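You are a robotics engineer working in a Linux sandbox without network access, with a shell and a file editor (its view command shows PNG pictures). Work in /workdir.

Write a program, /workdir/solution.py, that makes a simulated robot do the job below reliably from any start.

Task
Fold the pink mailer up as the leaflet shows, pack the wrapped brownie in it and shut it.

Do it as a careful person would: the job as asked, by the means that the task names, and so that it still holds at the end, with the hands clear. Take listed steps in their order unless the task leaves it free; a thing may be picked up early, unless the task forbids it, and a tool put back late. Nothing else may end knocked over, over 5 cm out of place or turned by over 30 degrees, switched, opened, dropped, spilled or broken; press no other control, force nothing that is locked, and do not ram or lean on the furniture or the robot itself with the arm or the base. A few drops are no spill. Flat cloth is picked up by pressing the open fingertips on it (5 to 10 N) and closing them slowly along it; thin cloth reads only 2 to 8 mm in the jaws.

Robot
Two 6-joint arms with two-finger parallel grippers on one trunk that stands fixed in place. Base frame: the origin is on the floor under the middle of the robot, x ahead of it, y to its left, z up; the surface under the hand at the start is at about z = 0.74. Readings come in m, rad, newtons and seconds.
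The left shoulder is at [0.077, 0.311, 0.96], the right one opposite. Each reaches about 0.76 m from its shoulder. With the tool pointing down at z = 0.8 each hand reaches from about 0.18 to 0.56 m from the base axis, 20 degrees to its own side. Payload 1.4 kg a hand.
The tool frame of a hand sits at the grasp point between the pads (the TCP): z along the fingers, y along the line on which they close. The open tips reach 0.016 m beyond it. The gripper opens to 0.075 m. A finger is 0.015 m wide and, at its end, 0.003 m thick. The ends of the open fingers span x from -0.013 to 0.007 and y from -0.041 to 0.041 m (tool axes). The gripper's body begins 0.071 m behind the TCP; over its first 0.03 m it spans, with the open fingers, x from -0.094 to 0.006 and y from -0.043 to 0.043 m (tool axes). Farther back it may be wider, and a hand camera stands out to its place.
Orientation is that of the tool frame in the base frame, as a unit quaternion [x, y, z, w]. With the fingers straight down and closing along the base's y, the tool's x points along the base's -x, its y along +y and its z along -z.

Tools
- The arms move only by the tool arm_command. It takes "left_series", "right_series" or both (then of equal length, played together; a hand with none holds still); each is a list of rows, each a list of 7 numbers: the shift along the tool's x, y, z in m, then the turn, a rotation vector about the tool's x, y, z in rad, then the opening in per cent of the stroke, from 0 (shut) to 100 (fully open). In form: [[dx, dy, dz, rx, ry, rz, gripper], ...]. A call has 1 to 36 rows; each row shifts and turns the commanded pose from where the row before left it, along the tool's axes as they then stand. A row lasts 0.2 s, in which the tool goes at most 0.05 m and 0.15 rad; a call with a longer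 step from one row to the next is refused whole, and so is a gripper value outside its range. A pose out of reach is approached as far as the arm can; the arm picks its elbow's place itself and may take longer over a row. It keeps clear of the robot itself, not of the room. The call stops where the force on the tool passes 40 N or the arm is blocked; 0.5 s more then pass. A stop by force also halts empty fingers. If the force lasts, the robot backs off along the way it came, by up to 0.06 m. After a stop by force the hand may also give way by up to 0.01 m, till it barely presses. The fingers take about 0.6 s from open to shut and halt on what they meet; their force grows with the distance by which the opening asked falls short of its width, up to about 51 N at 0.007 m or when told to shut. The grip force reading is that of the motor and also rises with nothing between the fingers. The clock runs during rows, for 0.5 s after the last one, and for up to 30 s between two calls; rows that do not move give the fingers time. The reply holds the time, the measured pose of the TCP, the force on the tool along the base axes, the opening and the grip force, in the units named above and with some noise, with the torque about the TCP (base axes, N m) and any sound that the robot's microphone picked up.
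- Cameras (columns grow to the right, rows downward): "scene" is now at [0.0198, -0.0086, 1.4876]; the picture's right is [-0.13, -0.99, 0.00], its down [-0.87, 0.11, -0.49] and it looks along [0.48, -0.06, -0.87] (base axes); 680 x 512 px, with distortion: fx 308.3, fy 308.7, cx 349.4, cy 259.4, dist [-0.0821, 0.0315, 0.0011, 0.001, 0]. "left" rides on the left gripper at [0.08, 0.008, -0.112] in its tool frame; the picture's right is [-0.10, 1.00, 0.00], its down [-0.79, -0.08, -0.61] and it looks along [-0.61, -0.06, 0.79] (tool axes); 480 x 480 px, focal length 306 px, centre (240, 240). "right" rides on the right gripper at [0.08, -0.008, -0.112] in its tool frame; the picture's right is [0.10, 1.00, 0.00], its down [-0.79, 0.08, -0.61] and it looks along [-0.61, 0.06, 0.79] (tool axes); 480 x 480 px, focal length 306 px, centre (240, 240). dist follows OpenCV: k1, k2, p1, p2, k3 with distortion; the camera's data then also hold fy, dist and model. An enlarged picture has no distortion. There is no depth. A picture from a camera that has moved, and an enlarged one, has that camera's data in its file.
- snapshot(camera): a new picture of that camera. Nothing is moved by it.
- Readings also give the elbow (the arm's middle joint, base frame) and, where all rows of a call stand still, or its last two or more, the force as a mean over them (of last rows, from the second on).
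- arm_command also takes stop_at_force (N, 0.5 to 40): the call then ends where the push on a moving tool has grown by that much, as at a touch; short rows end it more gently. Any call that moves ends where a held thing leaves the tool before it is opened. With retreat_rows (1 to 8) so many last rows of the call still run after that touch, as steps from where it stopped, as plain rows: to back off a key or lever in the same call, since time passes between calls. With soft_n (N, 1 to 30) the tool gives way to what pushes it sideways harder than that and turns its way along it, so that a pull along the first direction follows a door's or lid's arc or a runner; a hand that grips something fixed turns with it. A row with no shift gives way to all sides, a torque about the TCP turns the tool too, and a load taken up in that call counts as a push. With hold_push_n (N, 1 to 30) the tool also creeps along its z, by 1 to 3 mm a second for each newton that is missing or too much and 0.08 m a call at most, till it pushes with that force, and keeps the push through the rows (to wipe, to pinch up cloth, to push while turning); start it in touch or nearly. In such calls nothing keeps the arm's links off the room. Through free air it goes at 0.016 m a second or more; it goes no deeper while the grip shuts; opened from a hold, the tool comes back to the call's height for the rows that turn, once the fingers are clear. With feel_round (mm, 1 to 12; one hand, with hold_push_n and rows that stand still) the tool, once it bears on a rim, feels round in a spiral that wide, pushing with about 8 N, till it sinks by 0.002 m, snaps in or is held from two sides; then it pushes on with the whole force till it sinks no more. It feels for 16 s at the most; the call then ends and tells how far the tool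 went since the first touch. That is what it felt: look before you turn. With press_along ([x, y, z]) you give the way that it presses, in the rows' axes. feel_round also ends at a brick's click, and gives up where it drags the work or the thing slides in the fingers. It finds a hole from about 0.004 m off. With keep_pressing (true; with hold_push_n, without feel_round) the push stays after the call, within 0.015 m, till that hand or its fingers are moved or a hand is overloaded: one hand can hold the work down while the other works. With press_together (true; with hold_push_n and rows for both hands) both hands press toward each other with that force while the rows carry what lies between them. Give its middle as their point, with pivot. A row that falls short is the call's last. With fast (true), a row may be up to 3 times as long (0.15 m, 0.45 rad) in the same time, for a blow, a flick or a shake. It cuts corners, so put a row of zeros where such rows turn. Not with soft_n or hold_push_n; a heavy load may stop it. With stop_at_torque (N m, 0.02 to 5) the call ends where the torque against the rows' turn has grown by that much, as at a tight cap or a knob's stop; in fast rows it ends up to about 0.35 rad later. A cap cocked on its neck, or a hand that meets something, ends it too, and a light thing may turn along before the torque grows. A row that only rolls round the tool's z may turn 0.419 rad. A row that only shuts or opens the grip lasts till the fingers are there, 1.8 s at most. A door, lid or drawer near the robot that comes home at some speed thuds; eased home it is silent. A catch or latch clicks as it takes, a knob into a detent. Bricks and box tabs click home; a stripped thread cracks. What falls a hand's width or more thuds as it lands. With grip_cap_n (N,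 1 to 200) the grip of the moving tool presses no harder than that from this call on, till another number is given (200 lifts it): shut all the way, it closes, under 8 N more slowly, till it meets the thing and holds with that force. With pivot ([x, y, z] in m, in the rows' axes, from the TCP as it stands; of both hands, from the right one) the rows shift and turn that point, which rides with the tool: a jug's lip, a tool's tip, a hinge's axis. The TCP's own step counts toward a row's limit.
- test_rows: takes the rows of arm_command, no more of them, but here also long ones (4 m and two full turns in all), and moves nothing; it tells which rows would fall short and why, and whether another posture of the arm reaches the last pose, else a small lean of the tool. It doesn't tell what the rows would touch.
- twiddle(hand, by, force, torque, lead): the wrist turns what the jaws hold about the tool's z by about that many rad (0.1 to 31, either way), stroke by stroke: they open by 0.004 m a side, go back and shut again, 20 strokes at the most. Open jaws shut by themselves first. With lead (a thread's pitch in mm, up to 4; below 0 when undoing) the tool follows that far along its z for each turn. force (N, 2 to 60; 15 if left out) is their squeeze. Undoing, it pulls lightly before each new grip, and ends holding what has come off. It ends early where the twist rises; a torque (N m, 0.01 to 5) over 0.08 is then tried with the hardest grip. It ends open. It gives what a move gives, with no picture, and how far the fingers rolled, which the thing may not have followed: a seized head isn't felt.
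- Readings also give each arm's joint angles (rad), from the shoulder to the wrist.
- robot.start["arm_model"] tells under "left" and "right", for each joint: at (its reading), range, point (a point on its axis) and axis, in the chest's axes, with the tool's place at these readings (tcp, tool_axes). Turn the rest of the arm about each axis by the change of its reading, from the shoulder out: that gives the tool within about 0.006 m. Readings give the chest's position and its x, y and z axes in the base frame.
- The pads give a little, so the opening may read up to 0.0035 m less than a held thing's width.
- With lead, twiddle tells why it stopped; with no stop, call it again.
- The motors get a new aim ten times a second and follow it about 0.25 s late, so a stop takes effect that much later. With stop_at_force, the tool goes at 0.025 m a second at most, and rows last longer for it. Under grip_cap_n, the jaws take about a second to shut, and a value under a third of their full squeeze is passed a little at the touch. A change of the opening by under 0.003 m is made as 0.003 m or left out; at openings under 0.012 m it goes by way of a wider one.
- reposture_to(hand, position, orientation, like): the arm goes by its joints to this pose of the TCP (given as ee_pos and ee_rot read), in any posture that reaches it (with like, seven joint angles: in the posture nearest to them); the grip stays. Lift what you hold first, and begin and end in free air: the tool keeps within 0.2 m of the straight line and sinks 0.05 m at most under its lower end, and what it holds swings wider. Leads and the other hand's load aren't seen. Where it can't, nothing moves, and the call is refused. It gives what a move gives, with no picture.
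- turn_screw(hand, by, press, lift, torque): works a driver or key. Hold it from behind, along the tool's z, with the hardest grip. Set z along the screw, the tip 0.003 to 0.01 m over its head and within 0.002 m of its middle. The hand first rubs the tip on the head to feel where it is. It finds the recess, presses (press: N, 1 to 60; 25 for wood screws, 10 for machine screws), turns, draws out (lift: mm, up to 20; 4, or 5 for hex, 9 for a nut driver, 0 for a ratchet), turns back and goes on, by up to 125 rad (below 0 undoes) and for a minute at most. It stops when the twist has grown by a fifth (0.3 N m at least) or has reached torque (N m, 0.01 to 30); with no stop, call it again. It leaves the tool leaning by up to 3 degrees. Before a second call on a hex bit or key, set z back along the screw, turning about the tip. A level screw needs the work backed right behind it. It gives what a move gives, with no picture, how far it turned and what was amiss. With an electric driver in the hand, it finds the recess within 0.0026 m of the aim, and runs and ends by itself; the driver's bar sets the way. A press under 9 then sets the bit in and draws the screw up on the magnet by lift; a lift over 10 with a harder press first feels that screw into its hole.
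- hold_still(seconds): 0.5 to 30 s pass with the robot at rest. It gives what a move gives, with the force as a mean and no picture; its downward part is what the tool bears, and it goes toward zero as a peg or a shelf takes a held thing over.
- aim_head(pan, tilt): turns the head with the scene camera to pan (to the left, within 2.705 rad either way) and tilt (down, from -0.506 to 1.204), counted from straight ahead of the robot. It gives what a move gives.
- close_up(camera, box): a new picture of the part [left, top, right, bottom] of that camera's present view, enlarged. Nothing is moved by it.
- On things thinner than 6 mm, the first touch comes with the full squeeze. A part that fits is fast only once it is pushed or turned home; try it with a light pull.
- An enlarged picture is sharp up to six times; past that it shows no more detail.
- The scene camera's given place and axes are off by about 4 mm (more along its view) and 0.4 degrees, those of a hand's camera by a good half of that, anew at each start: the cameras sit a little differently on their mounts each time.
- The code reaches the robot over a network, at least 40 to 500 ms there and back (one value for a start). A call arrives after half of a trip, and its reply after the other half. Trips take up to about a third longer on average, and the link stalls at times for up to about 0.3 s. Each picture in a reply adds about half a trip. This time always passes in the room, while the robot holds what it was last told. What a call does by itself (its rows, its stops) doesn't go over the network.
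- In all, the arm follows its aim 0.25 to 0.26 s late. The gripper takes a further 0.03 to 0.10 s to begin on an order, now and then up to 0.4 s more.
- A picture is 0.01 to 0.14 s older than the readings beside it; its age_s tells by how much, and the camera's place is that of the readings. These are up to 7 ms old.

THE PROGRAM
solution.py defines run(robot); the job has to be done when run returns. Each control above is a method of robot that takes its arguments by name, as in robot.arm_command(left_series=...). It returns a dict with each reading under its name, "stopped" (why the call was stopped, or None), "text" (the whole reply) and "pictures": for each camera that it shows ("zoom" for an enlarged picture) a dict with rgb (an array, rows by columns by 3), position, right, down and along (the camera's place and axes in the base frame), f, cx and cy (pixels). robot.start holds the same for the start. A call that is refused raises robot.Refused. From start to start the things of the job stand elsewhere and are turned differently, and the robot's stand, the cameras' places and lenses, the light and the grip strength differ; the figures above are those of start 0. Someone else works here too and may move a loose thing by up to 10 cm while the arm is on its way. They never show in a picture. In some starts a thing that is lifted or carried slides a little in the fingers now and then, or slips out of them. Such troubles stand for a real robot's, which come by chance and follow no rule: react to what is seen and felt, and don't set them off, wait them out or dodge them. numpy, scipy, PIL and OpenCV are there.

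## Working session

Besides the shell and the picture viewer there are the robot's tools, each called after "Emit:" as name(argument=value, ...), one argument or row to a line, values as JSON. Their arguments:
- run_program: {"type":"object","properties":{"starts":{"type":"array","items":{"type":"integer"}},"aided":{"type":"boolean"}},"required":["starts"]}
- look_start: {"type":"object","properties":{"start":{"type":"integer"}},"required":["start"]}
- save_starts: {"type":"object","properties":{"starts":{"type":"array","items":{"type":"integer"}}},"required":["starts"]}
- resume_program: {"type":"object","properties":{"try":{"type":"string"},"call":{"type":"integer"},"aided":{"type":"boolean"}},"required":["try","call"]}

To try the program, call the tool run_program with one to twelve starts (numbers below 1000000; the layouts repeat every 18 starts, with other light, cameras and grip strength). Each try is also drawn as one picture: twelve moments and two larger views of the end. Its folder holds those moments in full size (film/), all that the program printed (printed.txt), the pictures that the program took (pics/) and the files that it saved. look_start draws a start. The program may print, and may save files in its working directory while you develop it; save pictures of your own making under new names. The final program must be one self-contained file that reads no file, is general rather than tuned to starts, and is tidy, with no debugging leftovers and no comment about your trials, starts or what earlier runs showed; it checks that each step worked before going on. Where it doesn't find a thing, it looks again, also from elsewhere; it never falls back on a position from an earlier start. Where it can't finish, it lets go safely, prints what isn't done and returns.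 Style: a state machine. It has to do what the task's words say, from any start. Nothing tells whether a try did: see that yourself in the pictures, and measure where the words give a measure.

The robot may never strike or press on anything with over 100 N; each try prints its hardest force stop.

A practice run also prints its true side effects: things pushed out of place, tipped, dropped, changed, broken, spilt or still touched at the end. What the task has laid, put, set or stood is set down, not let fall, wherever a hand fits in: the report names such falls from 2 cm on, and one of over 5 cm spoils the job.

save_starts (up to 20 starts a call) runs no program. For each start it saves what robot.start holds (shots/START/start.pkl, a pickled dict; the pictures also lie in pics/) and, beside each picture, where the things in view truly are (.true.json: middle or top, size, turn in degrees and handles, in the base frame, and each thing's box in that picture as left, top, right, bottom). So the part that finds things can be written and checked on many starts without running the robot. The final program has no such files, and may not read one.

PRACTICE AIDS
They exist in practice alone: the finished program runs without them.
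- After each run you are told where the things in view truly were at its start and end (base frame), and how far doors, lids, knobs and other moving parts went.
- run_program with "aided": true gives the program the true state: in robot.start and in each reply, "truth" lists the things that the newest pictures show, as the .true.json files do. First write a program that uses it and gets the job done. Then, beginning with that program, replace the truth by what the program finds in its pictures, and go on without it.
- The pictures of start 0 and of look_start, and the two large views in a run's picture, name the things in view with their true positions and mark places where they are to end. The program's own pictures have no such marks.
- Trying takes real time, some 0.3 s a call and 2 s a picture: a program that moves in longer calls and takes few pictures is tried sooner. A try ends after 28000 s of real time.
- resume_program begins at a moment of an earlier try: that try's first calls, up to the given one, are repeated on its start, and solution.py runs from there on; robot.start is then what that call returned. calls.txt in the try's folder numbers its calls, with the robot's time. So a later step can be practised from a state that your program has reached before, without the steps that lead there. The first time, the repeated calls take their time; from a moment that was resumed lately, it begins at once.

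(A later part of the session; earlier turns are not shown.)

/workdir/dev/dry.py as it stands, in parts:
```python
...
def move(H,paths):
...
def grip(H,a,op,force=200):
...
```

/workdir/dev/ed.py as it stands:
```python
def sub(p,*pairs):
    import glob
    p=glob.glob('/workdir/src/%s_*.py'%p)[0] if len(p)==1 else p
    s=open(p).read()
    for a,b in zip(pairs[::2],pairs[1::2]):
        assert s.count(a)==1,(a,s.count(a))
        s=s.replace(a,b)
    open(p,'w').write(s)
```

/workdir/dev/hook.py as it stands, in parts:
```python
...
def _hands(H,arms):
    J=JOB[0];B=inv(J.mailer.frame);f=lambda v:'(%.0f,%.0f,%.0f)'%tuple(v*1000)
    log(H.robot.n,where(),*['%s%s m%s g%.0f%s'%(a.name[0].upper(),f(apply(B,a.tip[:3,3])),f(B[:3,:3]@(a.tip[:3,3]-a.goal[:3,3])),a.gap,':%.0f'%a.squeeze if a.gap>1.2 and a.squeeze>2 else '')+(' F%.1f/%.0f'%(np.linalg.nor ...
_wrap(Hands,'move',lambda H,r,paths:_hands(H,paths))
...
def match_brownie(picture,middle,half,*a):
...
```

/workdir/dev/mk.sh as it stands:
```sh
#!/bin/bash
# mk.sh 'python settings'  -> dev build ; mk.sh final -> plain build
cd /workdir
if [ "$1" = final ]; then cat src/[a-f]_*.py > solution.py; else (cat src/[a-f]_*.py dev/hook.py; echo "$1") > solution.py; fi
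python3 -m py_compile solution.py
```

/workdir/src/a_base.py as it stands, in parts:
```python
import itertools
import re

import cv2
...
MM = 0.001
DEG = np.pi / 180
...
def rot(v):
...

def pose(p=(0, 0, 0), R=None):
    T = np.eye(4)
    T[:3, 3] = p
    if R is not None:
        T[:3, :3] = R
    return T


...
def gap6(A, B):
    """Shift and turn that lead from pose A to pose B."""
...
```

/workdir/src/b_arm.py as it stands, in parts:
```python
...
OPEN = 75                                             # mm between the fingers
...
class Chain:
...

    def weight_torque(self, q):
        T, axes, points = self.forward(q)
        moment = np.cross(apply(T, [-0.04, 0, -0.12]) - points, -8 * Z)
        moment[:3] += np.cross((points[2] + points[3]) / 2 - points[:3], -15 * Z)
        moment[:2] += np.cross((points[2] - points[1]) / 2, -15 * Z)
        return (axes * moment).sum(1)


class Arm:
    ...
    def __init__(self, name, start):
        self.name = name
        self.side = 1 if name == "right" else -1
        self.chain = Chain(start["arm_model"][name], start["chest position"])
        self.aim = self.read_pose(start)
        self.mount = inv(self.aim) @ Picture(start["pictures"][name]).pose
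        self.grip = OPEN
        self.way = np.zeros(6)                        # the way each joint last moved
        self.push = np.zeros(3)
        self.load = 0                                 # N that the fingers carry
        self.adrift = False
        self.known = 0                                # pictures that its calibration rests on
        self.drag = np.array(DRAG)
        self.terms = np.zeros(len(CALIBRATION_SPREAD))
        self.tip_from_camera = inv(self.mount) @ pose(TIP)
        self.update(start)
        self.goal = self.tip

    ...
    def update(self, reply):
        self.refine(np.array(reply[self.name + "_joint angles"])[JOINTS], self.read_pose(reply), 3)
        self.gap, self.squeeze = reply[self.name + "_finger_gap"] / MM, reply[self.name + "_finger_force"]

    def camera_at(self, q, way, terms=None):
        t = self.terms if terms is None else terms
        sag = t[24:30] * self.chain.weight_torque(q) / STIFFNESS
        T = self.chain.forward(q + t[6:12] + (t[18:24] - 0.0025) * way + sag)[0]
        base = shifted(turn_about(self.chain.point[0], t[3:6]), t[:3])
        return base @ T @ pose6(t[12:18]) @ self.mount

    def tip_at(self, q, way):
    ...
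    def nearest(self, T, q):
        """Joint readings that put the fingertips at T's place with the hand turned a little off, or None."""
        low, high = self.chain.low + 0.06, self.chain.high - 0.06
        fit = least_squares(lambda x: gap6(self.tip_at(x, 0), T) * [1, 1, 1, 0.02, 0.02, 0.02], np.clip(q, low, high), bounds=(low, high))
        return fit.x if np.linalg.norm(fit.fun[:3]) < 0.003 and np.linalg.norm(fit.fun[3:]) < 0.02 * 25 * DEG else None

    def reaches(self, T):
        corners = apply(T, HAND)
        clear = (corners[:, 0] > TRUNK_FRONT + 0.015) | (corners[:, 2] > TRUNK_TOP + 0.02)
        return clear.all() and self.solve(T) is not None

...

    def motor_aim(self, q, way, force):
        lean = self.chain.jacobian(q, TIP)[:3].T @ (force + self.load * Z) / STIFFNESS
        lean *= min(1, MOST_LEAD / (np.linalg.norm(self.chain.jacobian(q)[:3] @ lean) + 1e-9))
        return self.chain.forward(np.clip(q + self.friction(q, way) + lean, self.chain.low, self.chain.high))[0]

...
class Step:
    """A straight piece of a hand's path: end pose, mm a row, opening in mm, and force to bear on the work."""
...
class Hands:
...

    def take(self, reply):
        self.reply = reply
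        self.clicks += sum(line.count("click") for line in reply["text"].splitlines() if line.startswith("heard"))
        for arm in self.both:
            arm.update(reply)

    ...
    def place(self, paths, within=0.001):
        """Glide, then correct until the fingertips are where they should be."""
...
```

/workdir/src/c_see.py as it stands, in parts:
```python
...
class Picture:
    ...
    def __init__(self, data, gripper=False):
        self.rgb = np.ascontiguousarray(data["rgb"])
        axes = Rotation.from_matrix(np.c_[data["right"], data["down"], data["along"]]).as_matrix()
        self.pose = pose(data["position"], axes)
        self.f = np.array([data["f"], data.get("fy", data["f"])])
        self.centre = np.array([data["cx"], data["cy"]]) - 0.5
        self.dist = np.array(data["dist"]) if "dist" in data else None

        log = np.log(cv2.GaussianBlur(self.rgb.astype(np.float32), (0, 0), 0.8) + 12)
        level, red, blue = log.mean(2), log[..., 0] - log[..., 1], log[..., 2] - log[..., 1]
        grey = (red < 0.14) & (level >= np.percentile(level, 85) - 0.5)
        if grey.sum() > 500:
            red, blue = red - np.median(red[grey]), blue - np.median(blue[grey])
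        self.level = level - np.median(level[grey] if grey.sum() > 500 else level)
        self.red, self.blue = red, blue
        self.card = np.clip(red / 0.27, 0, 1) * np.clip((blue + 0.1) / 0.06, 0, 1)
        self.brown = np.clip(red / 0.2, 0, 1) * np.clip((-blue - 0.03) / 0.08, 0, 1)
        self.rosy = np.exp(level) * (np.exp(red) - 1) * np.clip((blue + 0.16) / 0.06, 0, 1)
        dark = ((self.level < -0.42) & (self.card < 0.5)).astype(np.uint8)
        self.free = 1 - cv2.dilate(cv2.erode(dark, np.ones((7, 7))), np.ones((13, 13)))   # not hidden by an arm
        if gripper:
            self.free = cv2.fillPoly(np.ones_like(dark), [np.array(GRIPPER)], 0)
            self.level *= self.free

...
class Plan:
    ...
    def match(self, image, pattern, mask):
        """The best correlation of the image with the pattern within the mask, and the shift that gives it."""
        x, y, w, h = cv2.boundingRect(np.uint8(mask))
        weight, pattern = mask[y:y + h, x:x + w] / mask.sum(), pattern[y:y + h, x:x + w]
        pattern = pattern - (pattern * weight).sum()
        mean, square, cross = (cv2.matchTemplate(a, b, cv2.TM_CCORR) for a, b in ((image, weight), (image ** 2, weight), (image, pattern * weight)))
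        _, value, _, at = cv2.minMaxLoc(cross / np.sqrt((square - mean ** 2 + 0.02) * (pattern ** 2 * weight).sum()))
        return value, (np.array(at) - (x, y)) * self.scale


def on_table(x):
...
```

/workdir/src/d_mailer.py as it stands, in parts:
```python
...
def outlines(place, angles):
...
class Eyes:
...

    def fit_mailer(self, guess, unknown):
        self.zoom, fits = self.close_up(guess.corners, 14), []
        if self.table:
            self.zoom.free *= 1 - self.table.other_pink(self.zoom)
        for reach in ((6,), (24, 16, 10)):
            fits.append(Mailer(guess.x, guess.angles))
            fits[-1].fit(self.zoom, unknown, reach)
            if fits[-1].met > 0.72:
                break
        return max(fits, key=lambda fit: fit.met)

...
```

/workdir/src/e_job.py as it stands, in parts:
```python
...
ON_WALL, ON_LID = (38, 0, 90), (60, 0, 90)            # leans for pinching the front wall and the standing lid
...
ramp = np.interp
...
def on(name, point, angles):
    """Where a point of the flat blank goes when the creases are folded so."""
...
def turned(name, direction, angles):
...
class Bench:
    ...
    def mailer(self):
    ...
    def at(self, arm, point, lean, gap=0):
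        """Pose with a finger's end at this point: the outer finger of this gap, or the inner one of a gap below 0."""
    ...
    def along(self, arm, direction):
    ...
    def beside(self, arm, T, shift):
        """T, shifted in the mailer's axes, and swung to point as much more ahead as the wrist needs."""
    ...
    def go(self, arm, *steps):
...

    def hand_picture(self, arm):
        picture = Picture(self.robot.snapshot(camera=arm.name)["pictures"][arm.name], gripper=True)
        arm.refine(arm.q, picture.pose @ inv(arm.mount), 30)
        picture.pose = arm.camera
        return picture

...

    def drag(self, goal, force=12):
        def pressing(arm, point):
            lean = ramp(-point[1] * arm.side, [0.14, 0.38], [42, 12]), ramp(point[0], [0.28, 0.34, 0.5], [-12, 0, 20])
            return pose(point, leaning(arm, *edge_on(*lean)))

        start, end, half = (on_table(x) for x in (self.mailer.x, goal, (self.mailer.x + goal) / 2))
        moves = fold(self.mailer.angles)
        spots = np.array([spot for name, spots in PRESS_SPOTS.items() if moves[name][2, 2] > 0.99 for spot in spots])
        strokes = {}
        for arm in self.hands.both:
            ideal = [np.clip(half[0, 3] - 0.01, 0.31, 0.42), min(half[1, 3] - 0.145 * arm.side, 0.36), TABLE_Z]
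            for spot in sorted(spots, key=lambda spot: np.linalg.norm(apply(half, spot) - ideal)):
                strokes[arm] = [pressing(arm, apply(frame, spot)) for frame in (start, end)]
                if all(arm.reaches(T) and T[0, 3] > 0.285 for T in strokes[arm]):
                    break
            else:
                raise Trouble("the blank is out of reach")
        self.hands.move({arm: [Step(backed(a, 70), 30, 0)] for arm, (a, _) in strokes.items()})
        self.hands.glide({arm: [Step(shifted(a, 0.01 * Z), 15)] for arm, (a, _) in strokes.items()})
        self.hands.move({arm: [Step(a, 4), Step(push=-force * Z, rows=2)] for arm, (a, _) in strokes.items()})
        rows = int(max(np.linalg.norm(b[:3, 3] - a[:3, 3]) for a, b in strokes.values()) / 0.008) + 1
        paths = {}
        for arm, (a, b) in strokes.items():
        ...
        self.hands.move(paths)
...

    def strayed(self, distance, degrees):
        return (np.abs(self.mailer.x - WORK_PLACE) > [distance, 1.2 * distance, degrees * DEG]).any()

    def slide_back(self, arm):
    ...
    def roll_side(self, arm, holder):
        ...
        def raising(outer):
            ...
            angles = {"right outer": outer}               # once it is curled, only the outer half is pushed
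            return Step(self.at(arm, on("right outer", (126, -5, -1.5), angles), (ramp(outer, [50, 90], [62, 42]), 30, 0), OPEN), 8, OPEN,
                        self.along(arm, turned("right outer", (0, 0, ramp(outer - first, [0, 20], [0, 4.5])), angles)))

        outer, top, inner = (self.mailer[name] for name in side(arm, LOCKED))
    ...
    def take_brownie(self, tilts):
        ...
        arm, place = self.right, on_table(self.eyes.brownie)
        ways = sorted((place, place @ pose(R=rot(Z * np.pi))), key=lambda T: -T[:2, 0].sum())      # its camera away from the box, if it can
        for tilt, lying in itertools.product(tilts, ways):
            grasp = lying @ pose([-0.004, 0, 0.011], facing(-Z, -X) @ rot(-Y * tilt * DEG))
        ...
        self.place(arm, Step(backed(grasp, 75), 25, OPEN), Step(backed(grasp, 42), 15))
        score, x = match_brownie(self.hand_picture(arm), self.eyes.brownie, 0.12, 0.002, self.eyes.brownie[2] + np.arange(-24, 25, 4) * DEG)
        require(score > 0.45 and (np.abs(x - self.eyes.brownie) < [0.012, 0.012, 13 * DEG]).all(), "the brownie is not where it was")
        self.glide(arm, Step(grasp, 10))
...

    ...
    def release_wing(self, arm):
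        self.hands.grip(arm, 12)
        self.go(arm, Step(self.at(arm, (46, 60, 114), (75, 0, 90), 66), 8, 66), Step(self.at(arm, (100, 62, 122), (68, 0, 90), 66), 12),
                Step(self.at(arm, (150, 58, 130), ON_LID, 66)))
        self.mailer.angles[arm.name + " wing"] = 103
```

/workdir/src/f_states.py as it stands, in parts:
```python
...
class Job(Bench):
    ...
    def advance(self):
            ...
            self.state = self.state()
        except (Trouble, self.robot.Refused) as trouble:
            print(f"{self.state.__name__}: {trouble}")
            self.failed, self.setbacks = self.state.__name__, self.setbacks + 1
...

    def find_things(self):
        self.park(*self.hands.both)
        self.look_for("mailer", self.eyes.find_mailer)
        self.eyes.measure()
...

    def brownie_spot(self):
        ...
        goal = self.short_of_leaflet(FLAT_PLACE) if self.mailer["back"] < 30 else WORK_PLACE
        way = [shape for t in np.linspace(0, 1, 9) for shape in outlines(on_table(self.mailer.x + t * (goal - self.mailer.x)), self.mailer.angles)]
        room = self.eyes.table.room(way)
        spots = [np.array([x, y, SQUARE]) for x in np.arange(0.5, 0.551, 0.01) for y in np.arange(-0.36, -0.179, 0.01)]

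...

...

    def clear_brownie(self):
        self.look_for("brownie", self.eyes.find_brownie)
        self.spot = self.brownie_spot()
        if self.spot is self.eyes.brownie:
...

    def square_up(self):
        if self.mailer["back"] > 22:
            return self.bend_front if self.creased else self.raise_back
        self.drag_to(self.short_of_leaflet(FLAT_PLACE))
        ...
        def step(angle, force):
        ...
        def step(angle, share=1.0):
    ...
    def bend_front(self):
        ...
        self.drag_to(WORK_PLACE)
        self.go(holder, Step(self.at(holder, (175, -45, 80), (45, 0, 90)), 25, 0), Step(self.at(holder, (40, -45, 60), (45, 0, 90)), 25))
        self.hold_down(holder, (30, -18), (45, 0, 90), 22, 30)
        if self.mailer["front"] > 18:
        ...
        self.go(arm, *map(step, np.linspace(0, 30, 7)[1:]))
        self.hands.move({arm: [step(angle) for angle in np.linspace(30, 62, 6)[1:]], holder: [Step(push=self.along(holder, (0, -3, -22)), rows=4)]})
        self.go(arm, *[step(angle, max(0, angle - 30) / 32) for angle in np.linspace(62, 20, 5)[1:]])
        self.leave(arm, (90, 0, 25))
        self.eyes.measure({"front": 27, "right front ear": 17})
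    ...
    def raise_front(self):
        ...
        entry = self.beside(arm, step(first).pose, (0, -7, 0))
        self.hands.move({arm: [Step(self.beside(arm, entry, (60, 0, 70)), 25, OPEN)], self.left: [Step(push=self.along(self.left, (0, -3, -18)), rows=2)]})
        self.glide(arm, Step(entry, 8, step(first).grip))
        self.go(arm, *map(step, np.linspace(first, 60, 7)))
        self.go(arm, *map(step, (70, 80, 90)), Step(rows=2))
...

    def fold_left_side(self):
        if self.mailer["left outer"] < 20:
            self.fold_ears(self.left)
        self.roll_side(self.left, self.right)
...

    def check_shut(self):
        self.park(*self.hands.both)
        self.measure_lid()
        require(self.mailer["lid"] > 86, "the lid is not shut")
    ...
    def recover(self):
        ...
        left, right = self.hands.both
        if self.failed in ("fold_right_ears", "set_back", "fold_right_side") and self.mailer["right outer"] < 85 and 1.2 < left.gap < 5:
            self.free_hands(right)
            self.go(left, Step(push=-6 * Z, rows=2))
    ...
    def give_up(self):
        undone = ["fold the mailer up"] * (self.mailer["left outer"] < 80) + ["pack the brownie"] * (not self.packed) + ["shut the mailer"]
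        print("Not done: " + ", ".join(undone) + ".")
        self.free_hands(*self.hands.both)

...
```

View /workdir/runs/099_start24/film.png

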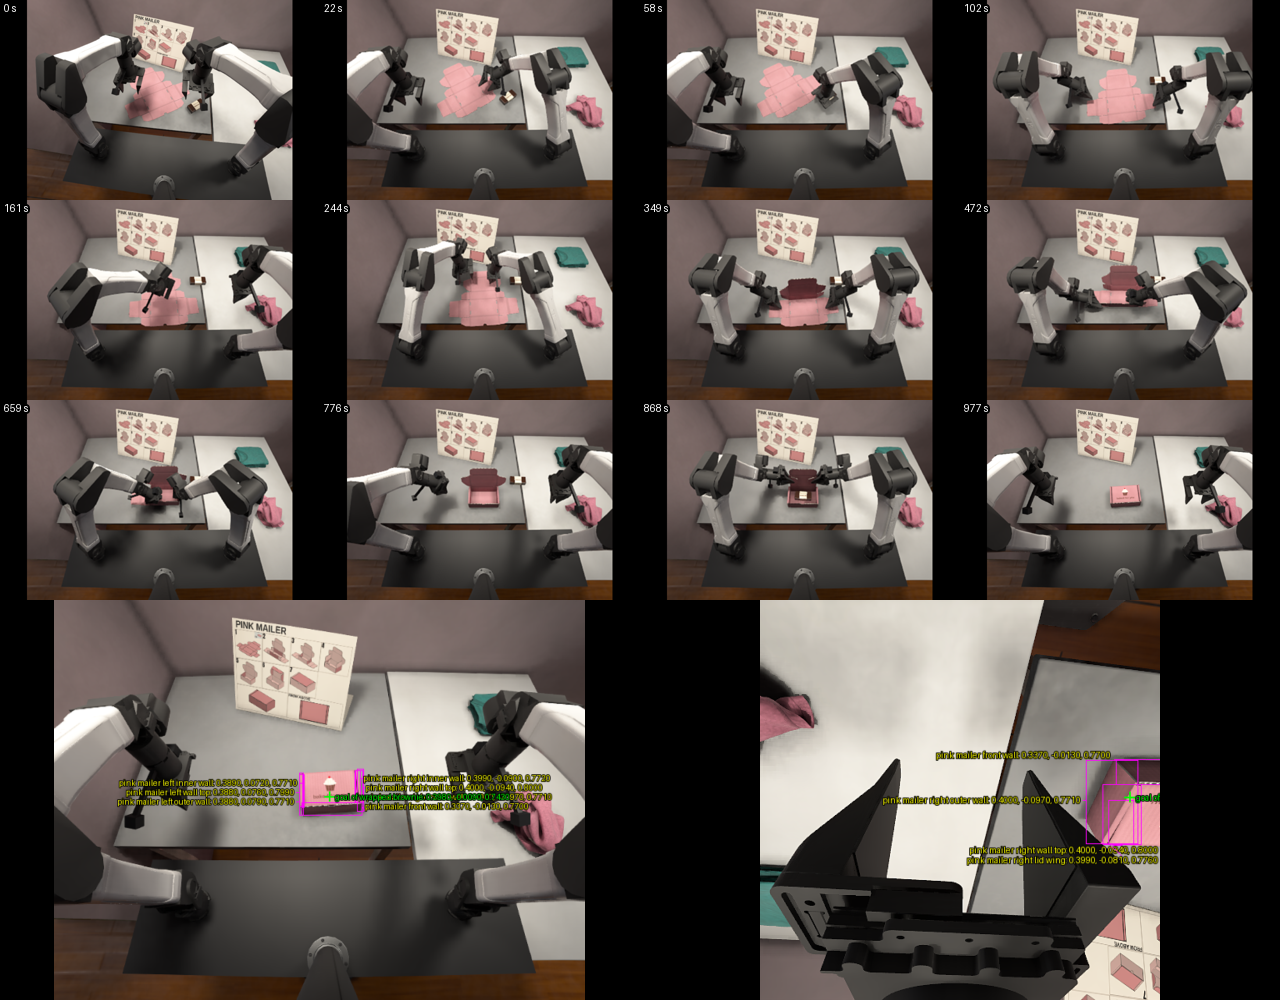

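```bash
cd /workdir && python3 - <<'E'
exec(open('dev/ed.py').read())
sub('a','''import itertools
import re
''','''"""Fold the pink mailer up, pack the wrapped brownie in it and shut it.

The scene camera fits a hinged model of the mailer to its pictures, which tells where the mailer lies and how far
each crease is folded. Each arm is calibrated by its own camera's views of the flat blank. Then one hand holds the
card while the other folds it, in the leaflet's order. The state machine is the class Job, at the end of the file.
"""

import itertools
import re
''','''def pose(p=(0, 0, 0), R=None):
''','''def pose(p=(0, 0, 0), R=None):
    """The 4 x 4 matrix of a place and a rotation."""
''')
sub('b','''        self.gap, self.squeeze = reply[self.name + "_finger_gap"] / MM, reply[self.name + "_finger_force"]
''','''        self.gap = reply[self.name + "_finger_gap"] / MM
''','''        fit = least_squares(lambda x: gap6(self.tip_at(x, 0), T) * [1, 1, 1, 0.02, 0.02, 0.02], np.clip(q, low, high), bounds=(low, high))
''','''        weight = np.array([1, 1, 1, 0.02, 0.02, 0.02])
        fit = least_squares(lambda x: gap6(self.tip_at(x, 0), T) * weight, np.clip(q, low, high), bounds=(low, high))
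''','''    def weight_torque(self, q):
''','''    def weight_torque(self, q):
        """What the arm's own weight asks of each joint."""
''','''    def camera_at(self, q, way, terms=None):
''','''    def camera_at(self, q, way, terms=None):
        """The true pose of the hand's camera at these joint readings."""
''','''    def reaches(self, T):
''','''    def reaches(self, T):
        """Whether the fingertips get to T with the hand clear of the trunk."""
''','''    def motor_aim(self, q, way, force):
''','''    def motor_aim(self, q, way, force):
        """The pose to command so that the soft joints stand at q while the fingertips push with this force."""
''','''        self.adrift = False
''','''        self.adrift = False                           # the robot's aim may not be the one that is kept here
''','''    def take(self, reply):
''','''    def take(self, reply):
        """Note a reply's readings and sounds."""
''')
sub('c','''        self.red, self.blue = red, blue
''','','''        mean, square, cross = (cv2.matchTemplate(a, b, cv2.TM_CCORR) for a, b in ((image, weight), (image ** 2, weight), (image, pattern * weight)))
''','''        pairs = (image, weight), (image ** 2, weight), (image, pattern * weight)
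        mean, square, cross = (cv2.matchTemplate(a, b, cv2.TM_CCORR) for a, b in pairs)
''')
sub('d','''    def fit_mailer(self, guess, unknown):
''','''    def fit_mailer(self, guess, unknown):
        """The mailer as an enlarged picture shows it, starting from this guess."""
''')
sub('e','''            return Step(self.at(arm, on("right outer", (126, -5, -1.5), angles), (ramp(outer, [50, 90], [62, 42]), 30, 0), OPEN), 8, OPEN,
                        self.along(arm, turned("right outer", (0, 0, ramp(outer - first, [0, 20], [0, 4.5])), angles)))
''','''            point, lean = on("right outer", (126, -5, -1.5), angles), (ramp(outer, [50, 90], [62, 42]), 30, 0)
            push = turned("right outer", (0, 0, ramp(outer - first, [0, 20], [0, 4.5])), angles)
            return Step(self.at(arm, point, lean, OPEN), 8, OPEN, self.along(arm, push))
''','''        ways = sorted((place, place @ pose(R=rot(Z * np.pi))), key=lambda T: -T[:2, 0].sum())      # its camera away from the box, if it can
''','''        ways = sorted((place, place @ pose(R=rot(Z * np.pi))), key=lambda T: -T[:2, 0].sum())      # the camera away from the box first
''','''        score, x = match_brownie(self.hand_picture(arm), self.eyes.brownie, 0.12, 0.002, self.eyes.brownie[2] + np.arange(-24, 25, 4) * DEG)
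''','''        turns = self.eyes.brownie[2] + np.arange(-24, 25, 4) * DEG
        score, x = match_brownie(self.hand_picture(arm), self.eyes.brownie, 0.12, 0.002, turns)
''','''        self.hands.grip(arm, 12)
        self.go(arm, Step(self.at(arm, (46, 60, 114), (75, 0, 90), 66), 8, 66), Step(self.at(arm, (100, 62, 122), (68, 0, 90), 66), 12),
                Step(self.at(arm, (150, 58, 130), ON_LID, 66)))
''','''        """Let the wing spring up between the opening fingers, and draw off sideways."""
        self.hands.grip(arm, 12)
        self.go(arm, Step(self.at(arm, (46, 60, 114), (75, 0, 90), 66), 8, 66),
                Step(self.at(arm, (100, 62, 122), (68, 0, 90), 66), 12), Step(self.at(arm, (150, 58, 130), ON_LID, 66)))
''','''    def drag(self, goal, force=12):
''','''    def drag(self, goal, force=12):
        """One stroke of both hands, pressing on the flat card, that takes the mailer to this place."""
''','''    def hand_picture(self, arm):
''','''    def hand_picture(self, arm):
        """A picture of this hand's camera, with that camera's true pose."""
''','''    def strayed(self, distance, degrees):
''','''    def strayed(self, distance, degrees):
        """Whether the mailer is farther than this from where the work is done."""
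''')
sub('f','''        except (Trouble, self.robot.Refused) as trouble:
''','''        except Exception as trouble:                  # whatever went wrong, the hands have to let go safely
''','''    def find_things(self):
''','''    def find_things(self):
        """Find the flat blank and the brownie, and see what else stands on the table."""
''','''        way = [shape for t in np.linspace(0, 1, 9) for shape in outlines(on_table(self.mailer.x + t * (goal - self.mailer.x)), self.mailer.angles)]
''','''        way = [shape for x in np.linspace(self.mailer.x, goal, 9) for shape in outlines(on_table(x), self.mailer.angles)]
''','''    def clear_brownie(self):
''','''    def clear_brownie(self):
        """Move the brownie out of the way, if it is in it."""
''','''    def square_up(self):
''','''    def square_up(self):
        """Slide the blank square in front of the robot, and calibrate both arms on it."""
''','''        self.go(holder, Step(self.at(holder, (175, -45, 80), (45, 0, 90)), 25, 0), Step(self.at(holder, (40, -45, 60), (45, 0, 90)), 25))
''','''        self.go(holder, *[Step(self.at(holder, point, (45, 0, 90)), 25, 0) for point in ((175, -45, 80), (40, -45, 60))])
''','''        self.hands.move({arm: [step(angle) for angle in np.linspace(30, 62, 6)[1:]], holder: [Step(push=self.along(holder, (0, -3, -22)), rows=4)]})
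''','''        self.hands.move({arm: [step(angle) for angle in np.linspace(30, 62, 6)[1:]],
                         holder: [Step(push=self.along(holder, (0, -3, -22)), rows=4)]})
''','''        self.hands.move({arm: [Step(self.beside(arm, entry, (60, 0, 70)), 25, OPEN)], self.left: [Step(push=self.along(self.left, (0, -3, -18)), rows=2)]})
''','''        self.hands.move({arm: [Step(self.beside(arm, entry, (60, 0, 70)), 25, OPEN)],
                         self.left: [Step(push=self.along(self.left, (0, -3, -18)), rows=2)]})
''','''    def fold_left_side(self):
''','''    def fold_left_side(self):
        """Roll the other side wall and lock it. Let go, and see that both stay."""
''','''    def check_shut(self):
''','''    def check_shut(self):
        """See that the lid stays shut with the hands clear. This ends the job."""
''','''        if self.failed in ("fold_right_ears", "set_back", "fold_right_side") and self.mailer["right outer"] < 85 and 1.2 < left.gap < 5:
''','''        holds_front = self.failed in ("fold_right_ears", "set_back", "fold_right_side") and 1.2 < left.gap < 5
        if holds_front and self.mailer["right outer"] < 85:
''','''        undone = ["fold the mailer up"] * (self.mailer["left outer"] < 80) + ["pack the brownie"] * (not self.packed) + ["shut the mailer"]
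        print("Not done: " + ", ".join(undone) + ".")
''','''        """Tell what is not done, and let go."""
        done = {"fold the mailer up": self.mailer["left outer"] > 80, "pack the brownie": self.packed, "shut the mailer": False}
        print("Not done: " + ", ".join(step for step in done if not done[step]) + ".")
''')
sub('dev/hook.py',"""':%.0f'%a.squeeze if a.gap>1.2 and a.squeeze>2 else ''""","""':%.0f'%H.reply[a.name+'_finger_force'] if a.gap>1.2 and H.reply[a.name+'_finger_force']>2 else ''""")
E
grep -n "squeeze\b\|\.red\|\.blue" dev/*.py | cut -c1-120; dev/mk.sh final; OMP_NUM_THREADS=1 timeout 500 python3 dev/dry.py 0 2>&1 | tail -8
```

```text
dev/dry.py:40:    a.squeeze=50;a.grip=op;w=where();a.gap=op
dev/dry.py:42:    if op==0:a.gap=44 if force==7 else 9.5 if 'lock' in w else 6.5 if 'squeeze' in w else 2.6
dev/xl.py:5:    log('   ##',tag,'t%.1f p(%.0f,%.0f,%.0f) g%.1f:%.1f  o%.1f t%.1f i%.1f sum%.1f'%(self.robot.t,*p,arm.gap
   fold_left_side:1639/roll_side:1249 hand1 
   fold_left_side:1640/lock_side:1255 hand17 
   fold_left_side:1640/lock_side:1259 hand1 
   fold_left_side:1640/lock_side:1260 hand1 
   fold_left_side:1642/let_go:989 hand1 
   fold_left_side:1642/let_go:992 hand-2 
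   fold_left_side:1643 hand19 
  TROUBLE the lid cannot be made out [('check_shut', 1752), ('measure_lid', 1034), ('require', 27)]
```

```bash
cd /workdir && dev/mk.sh 'MAXSET=4'
```

```text
(no output)
```

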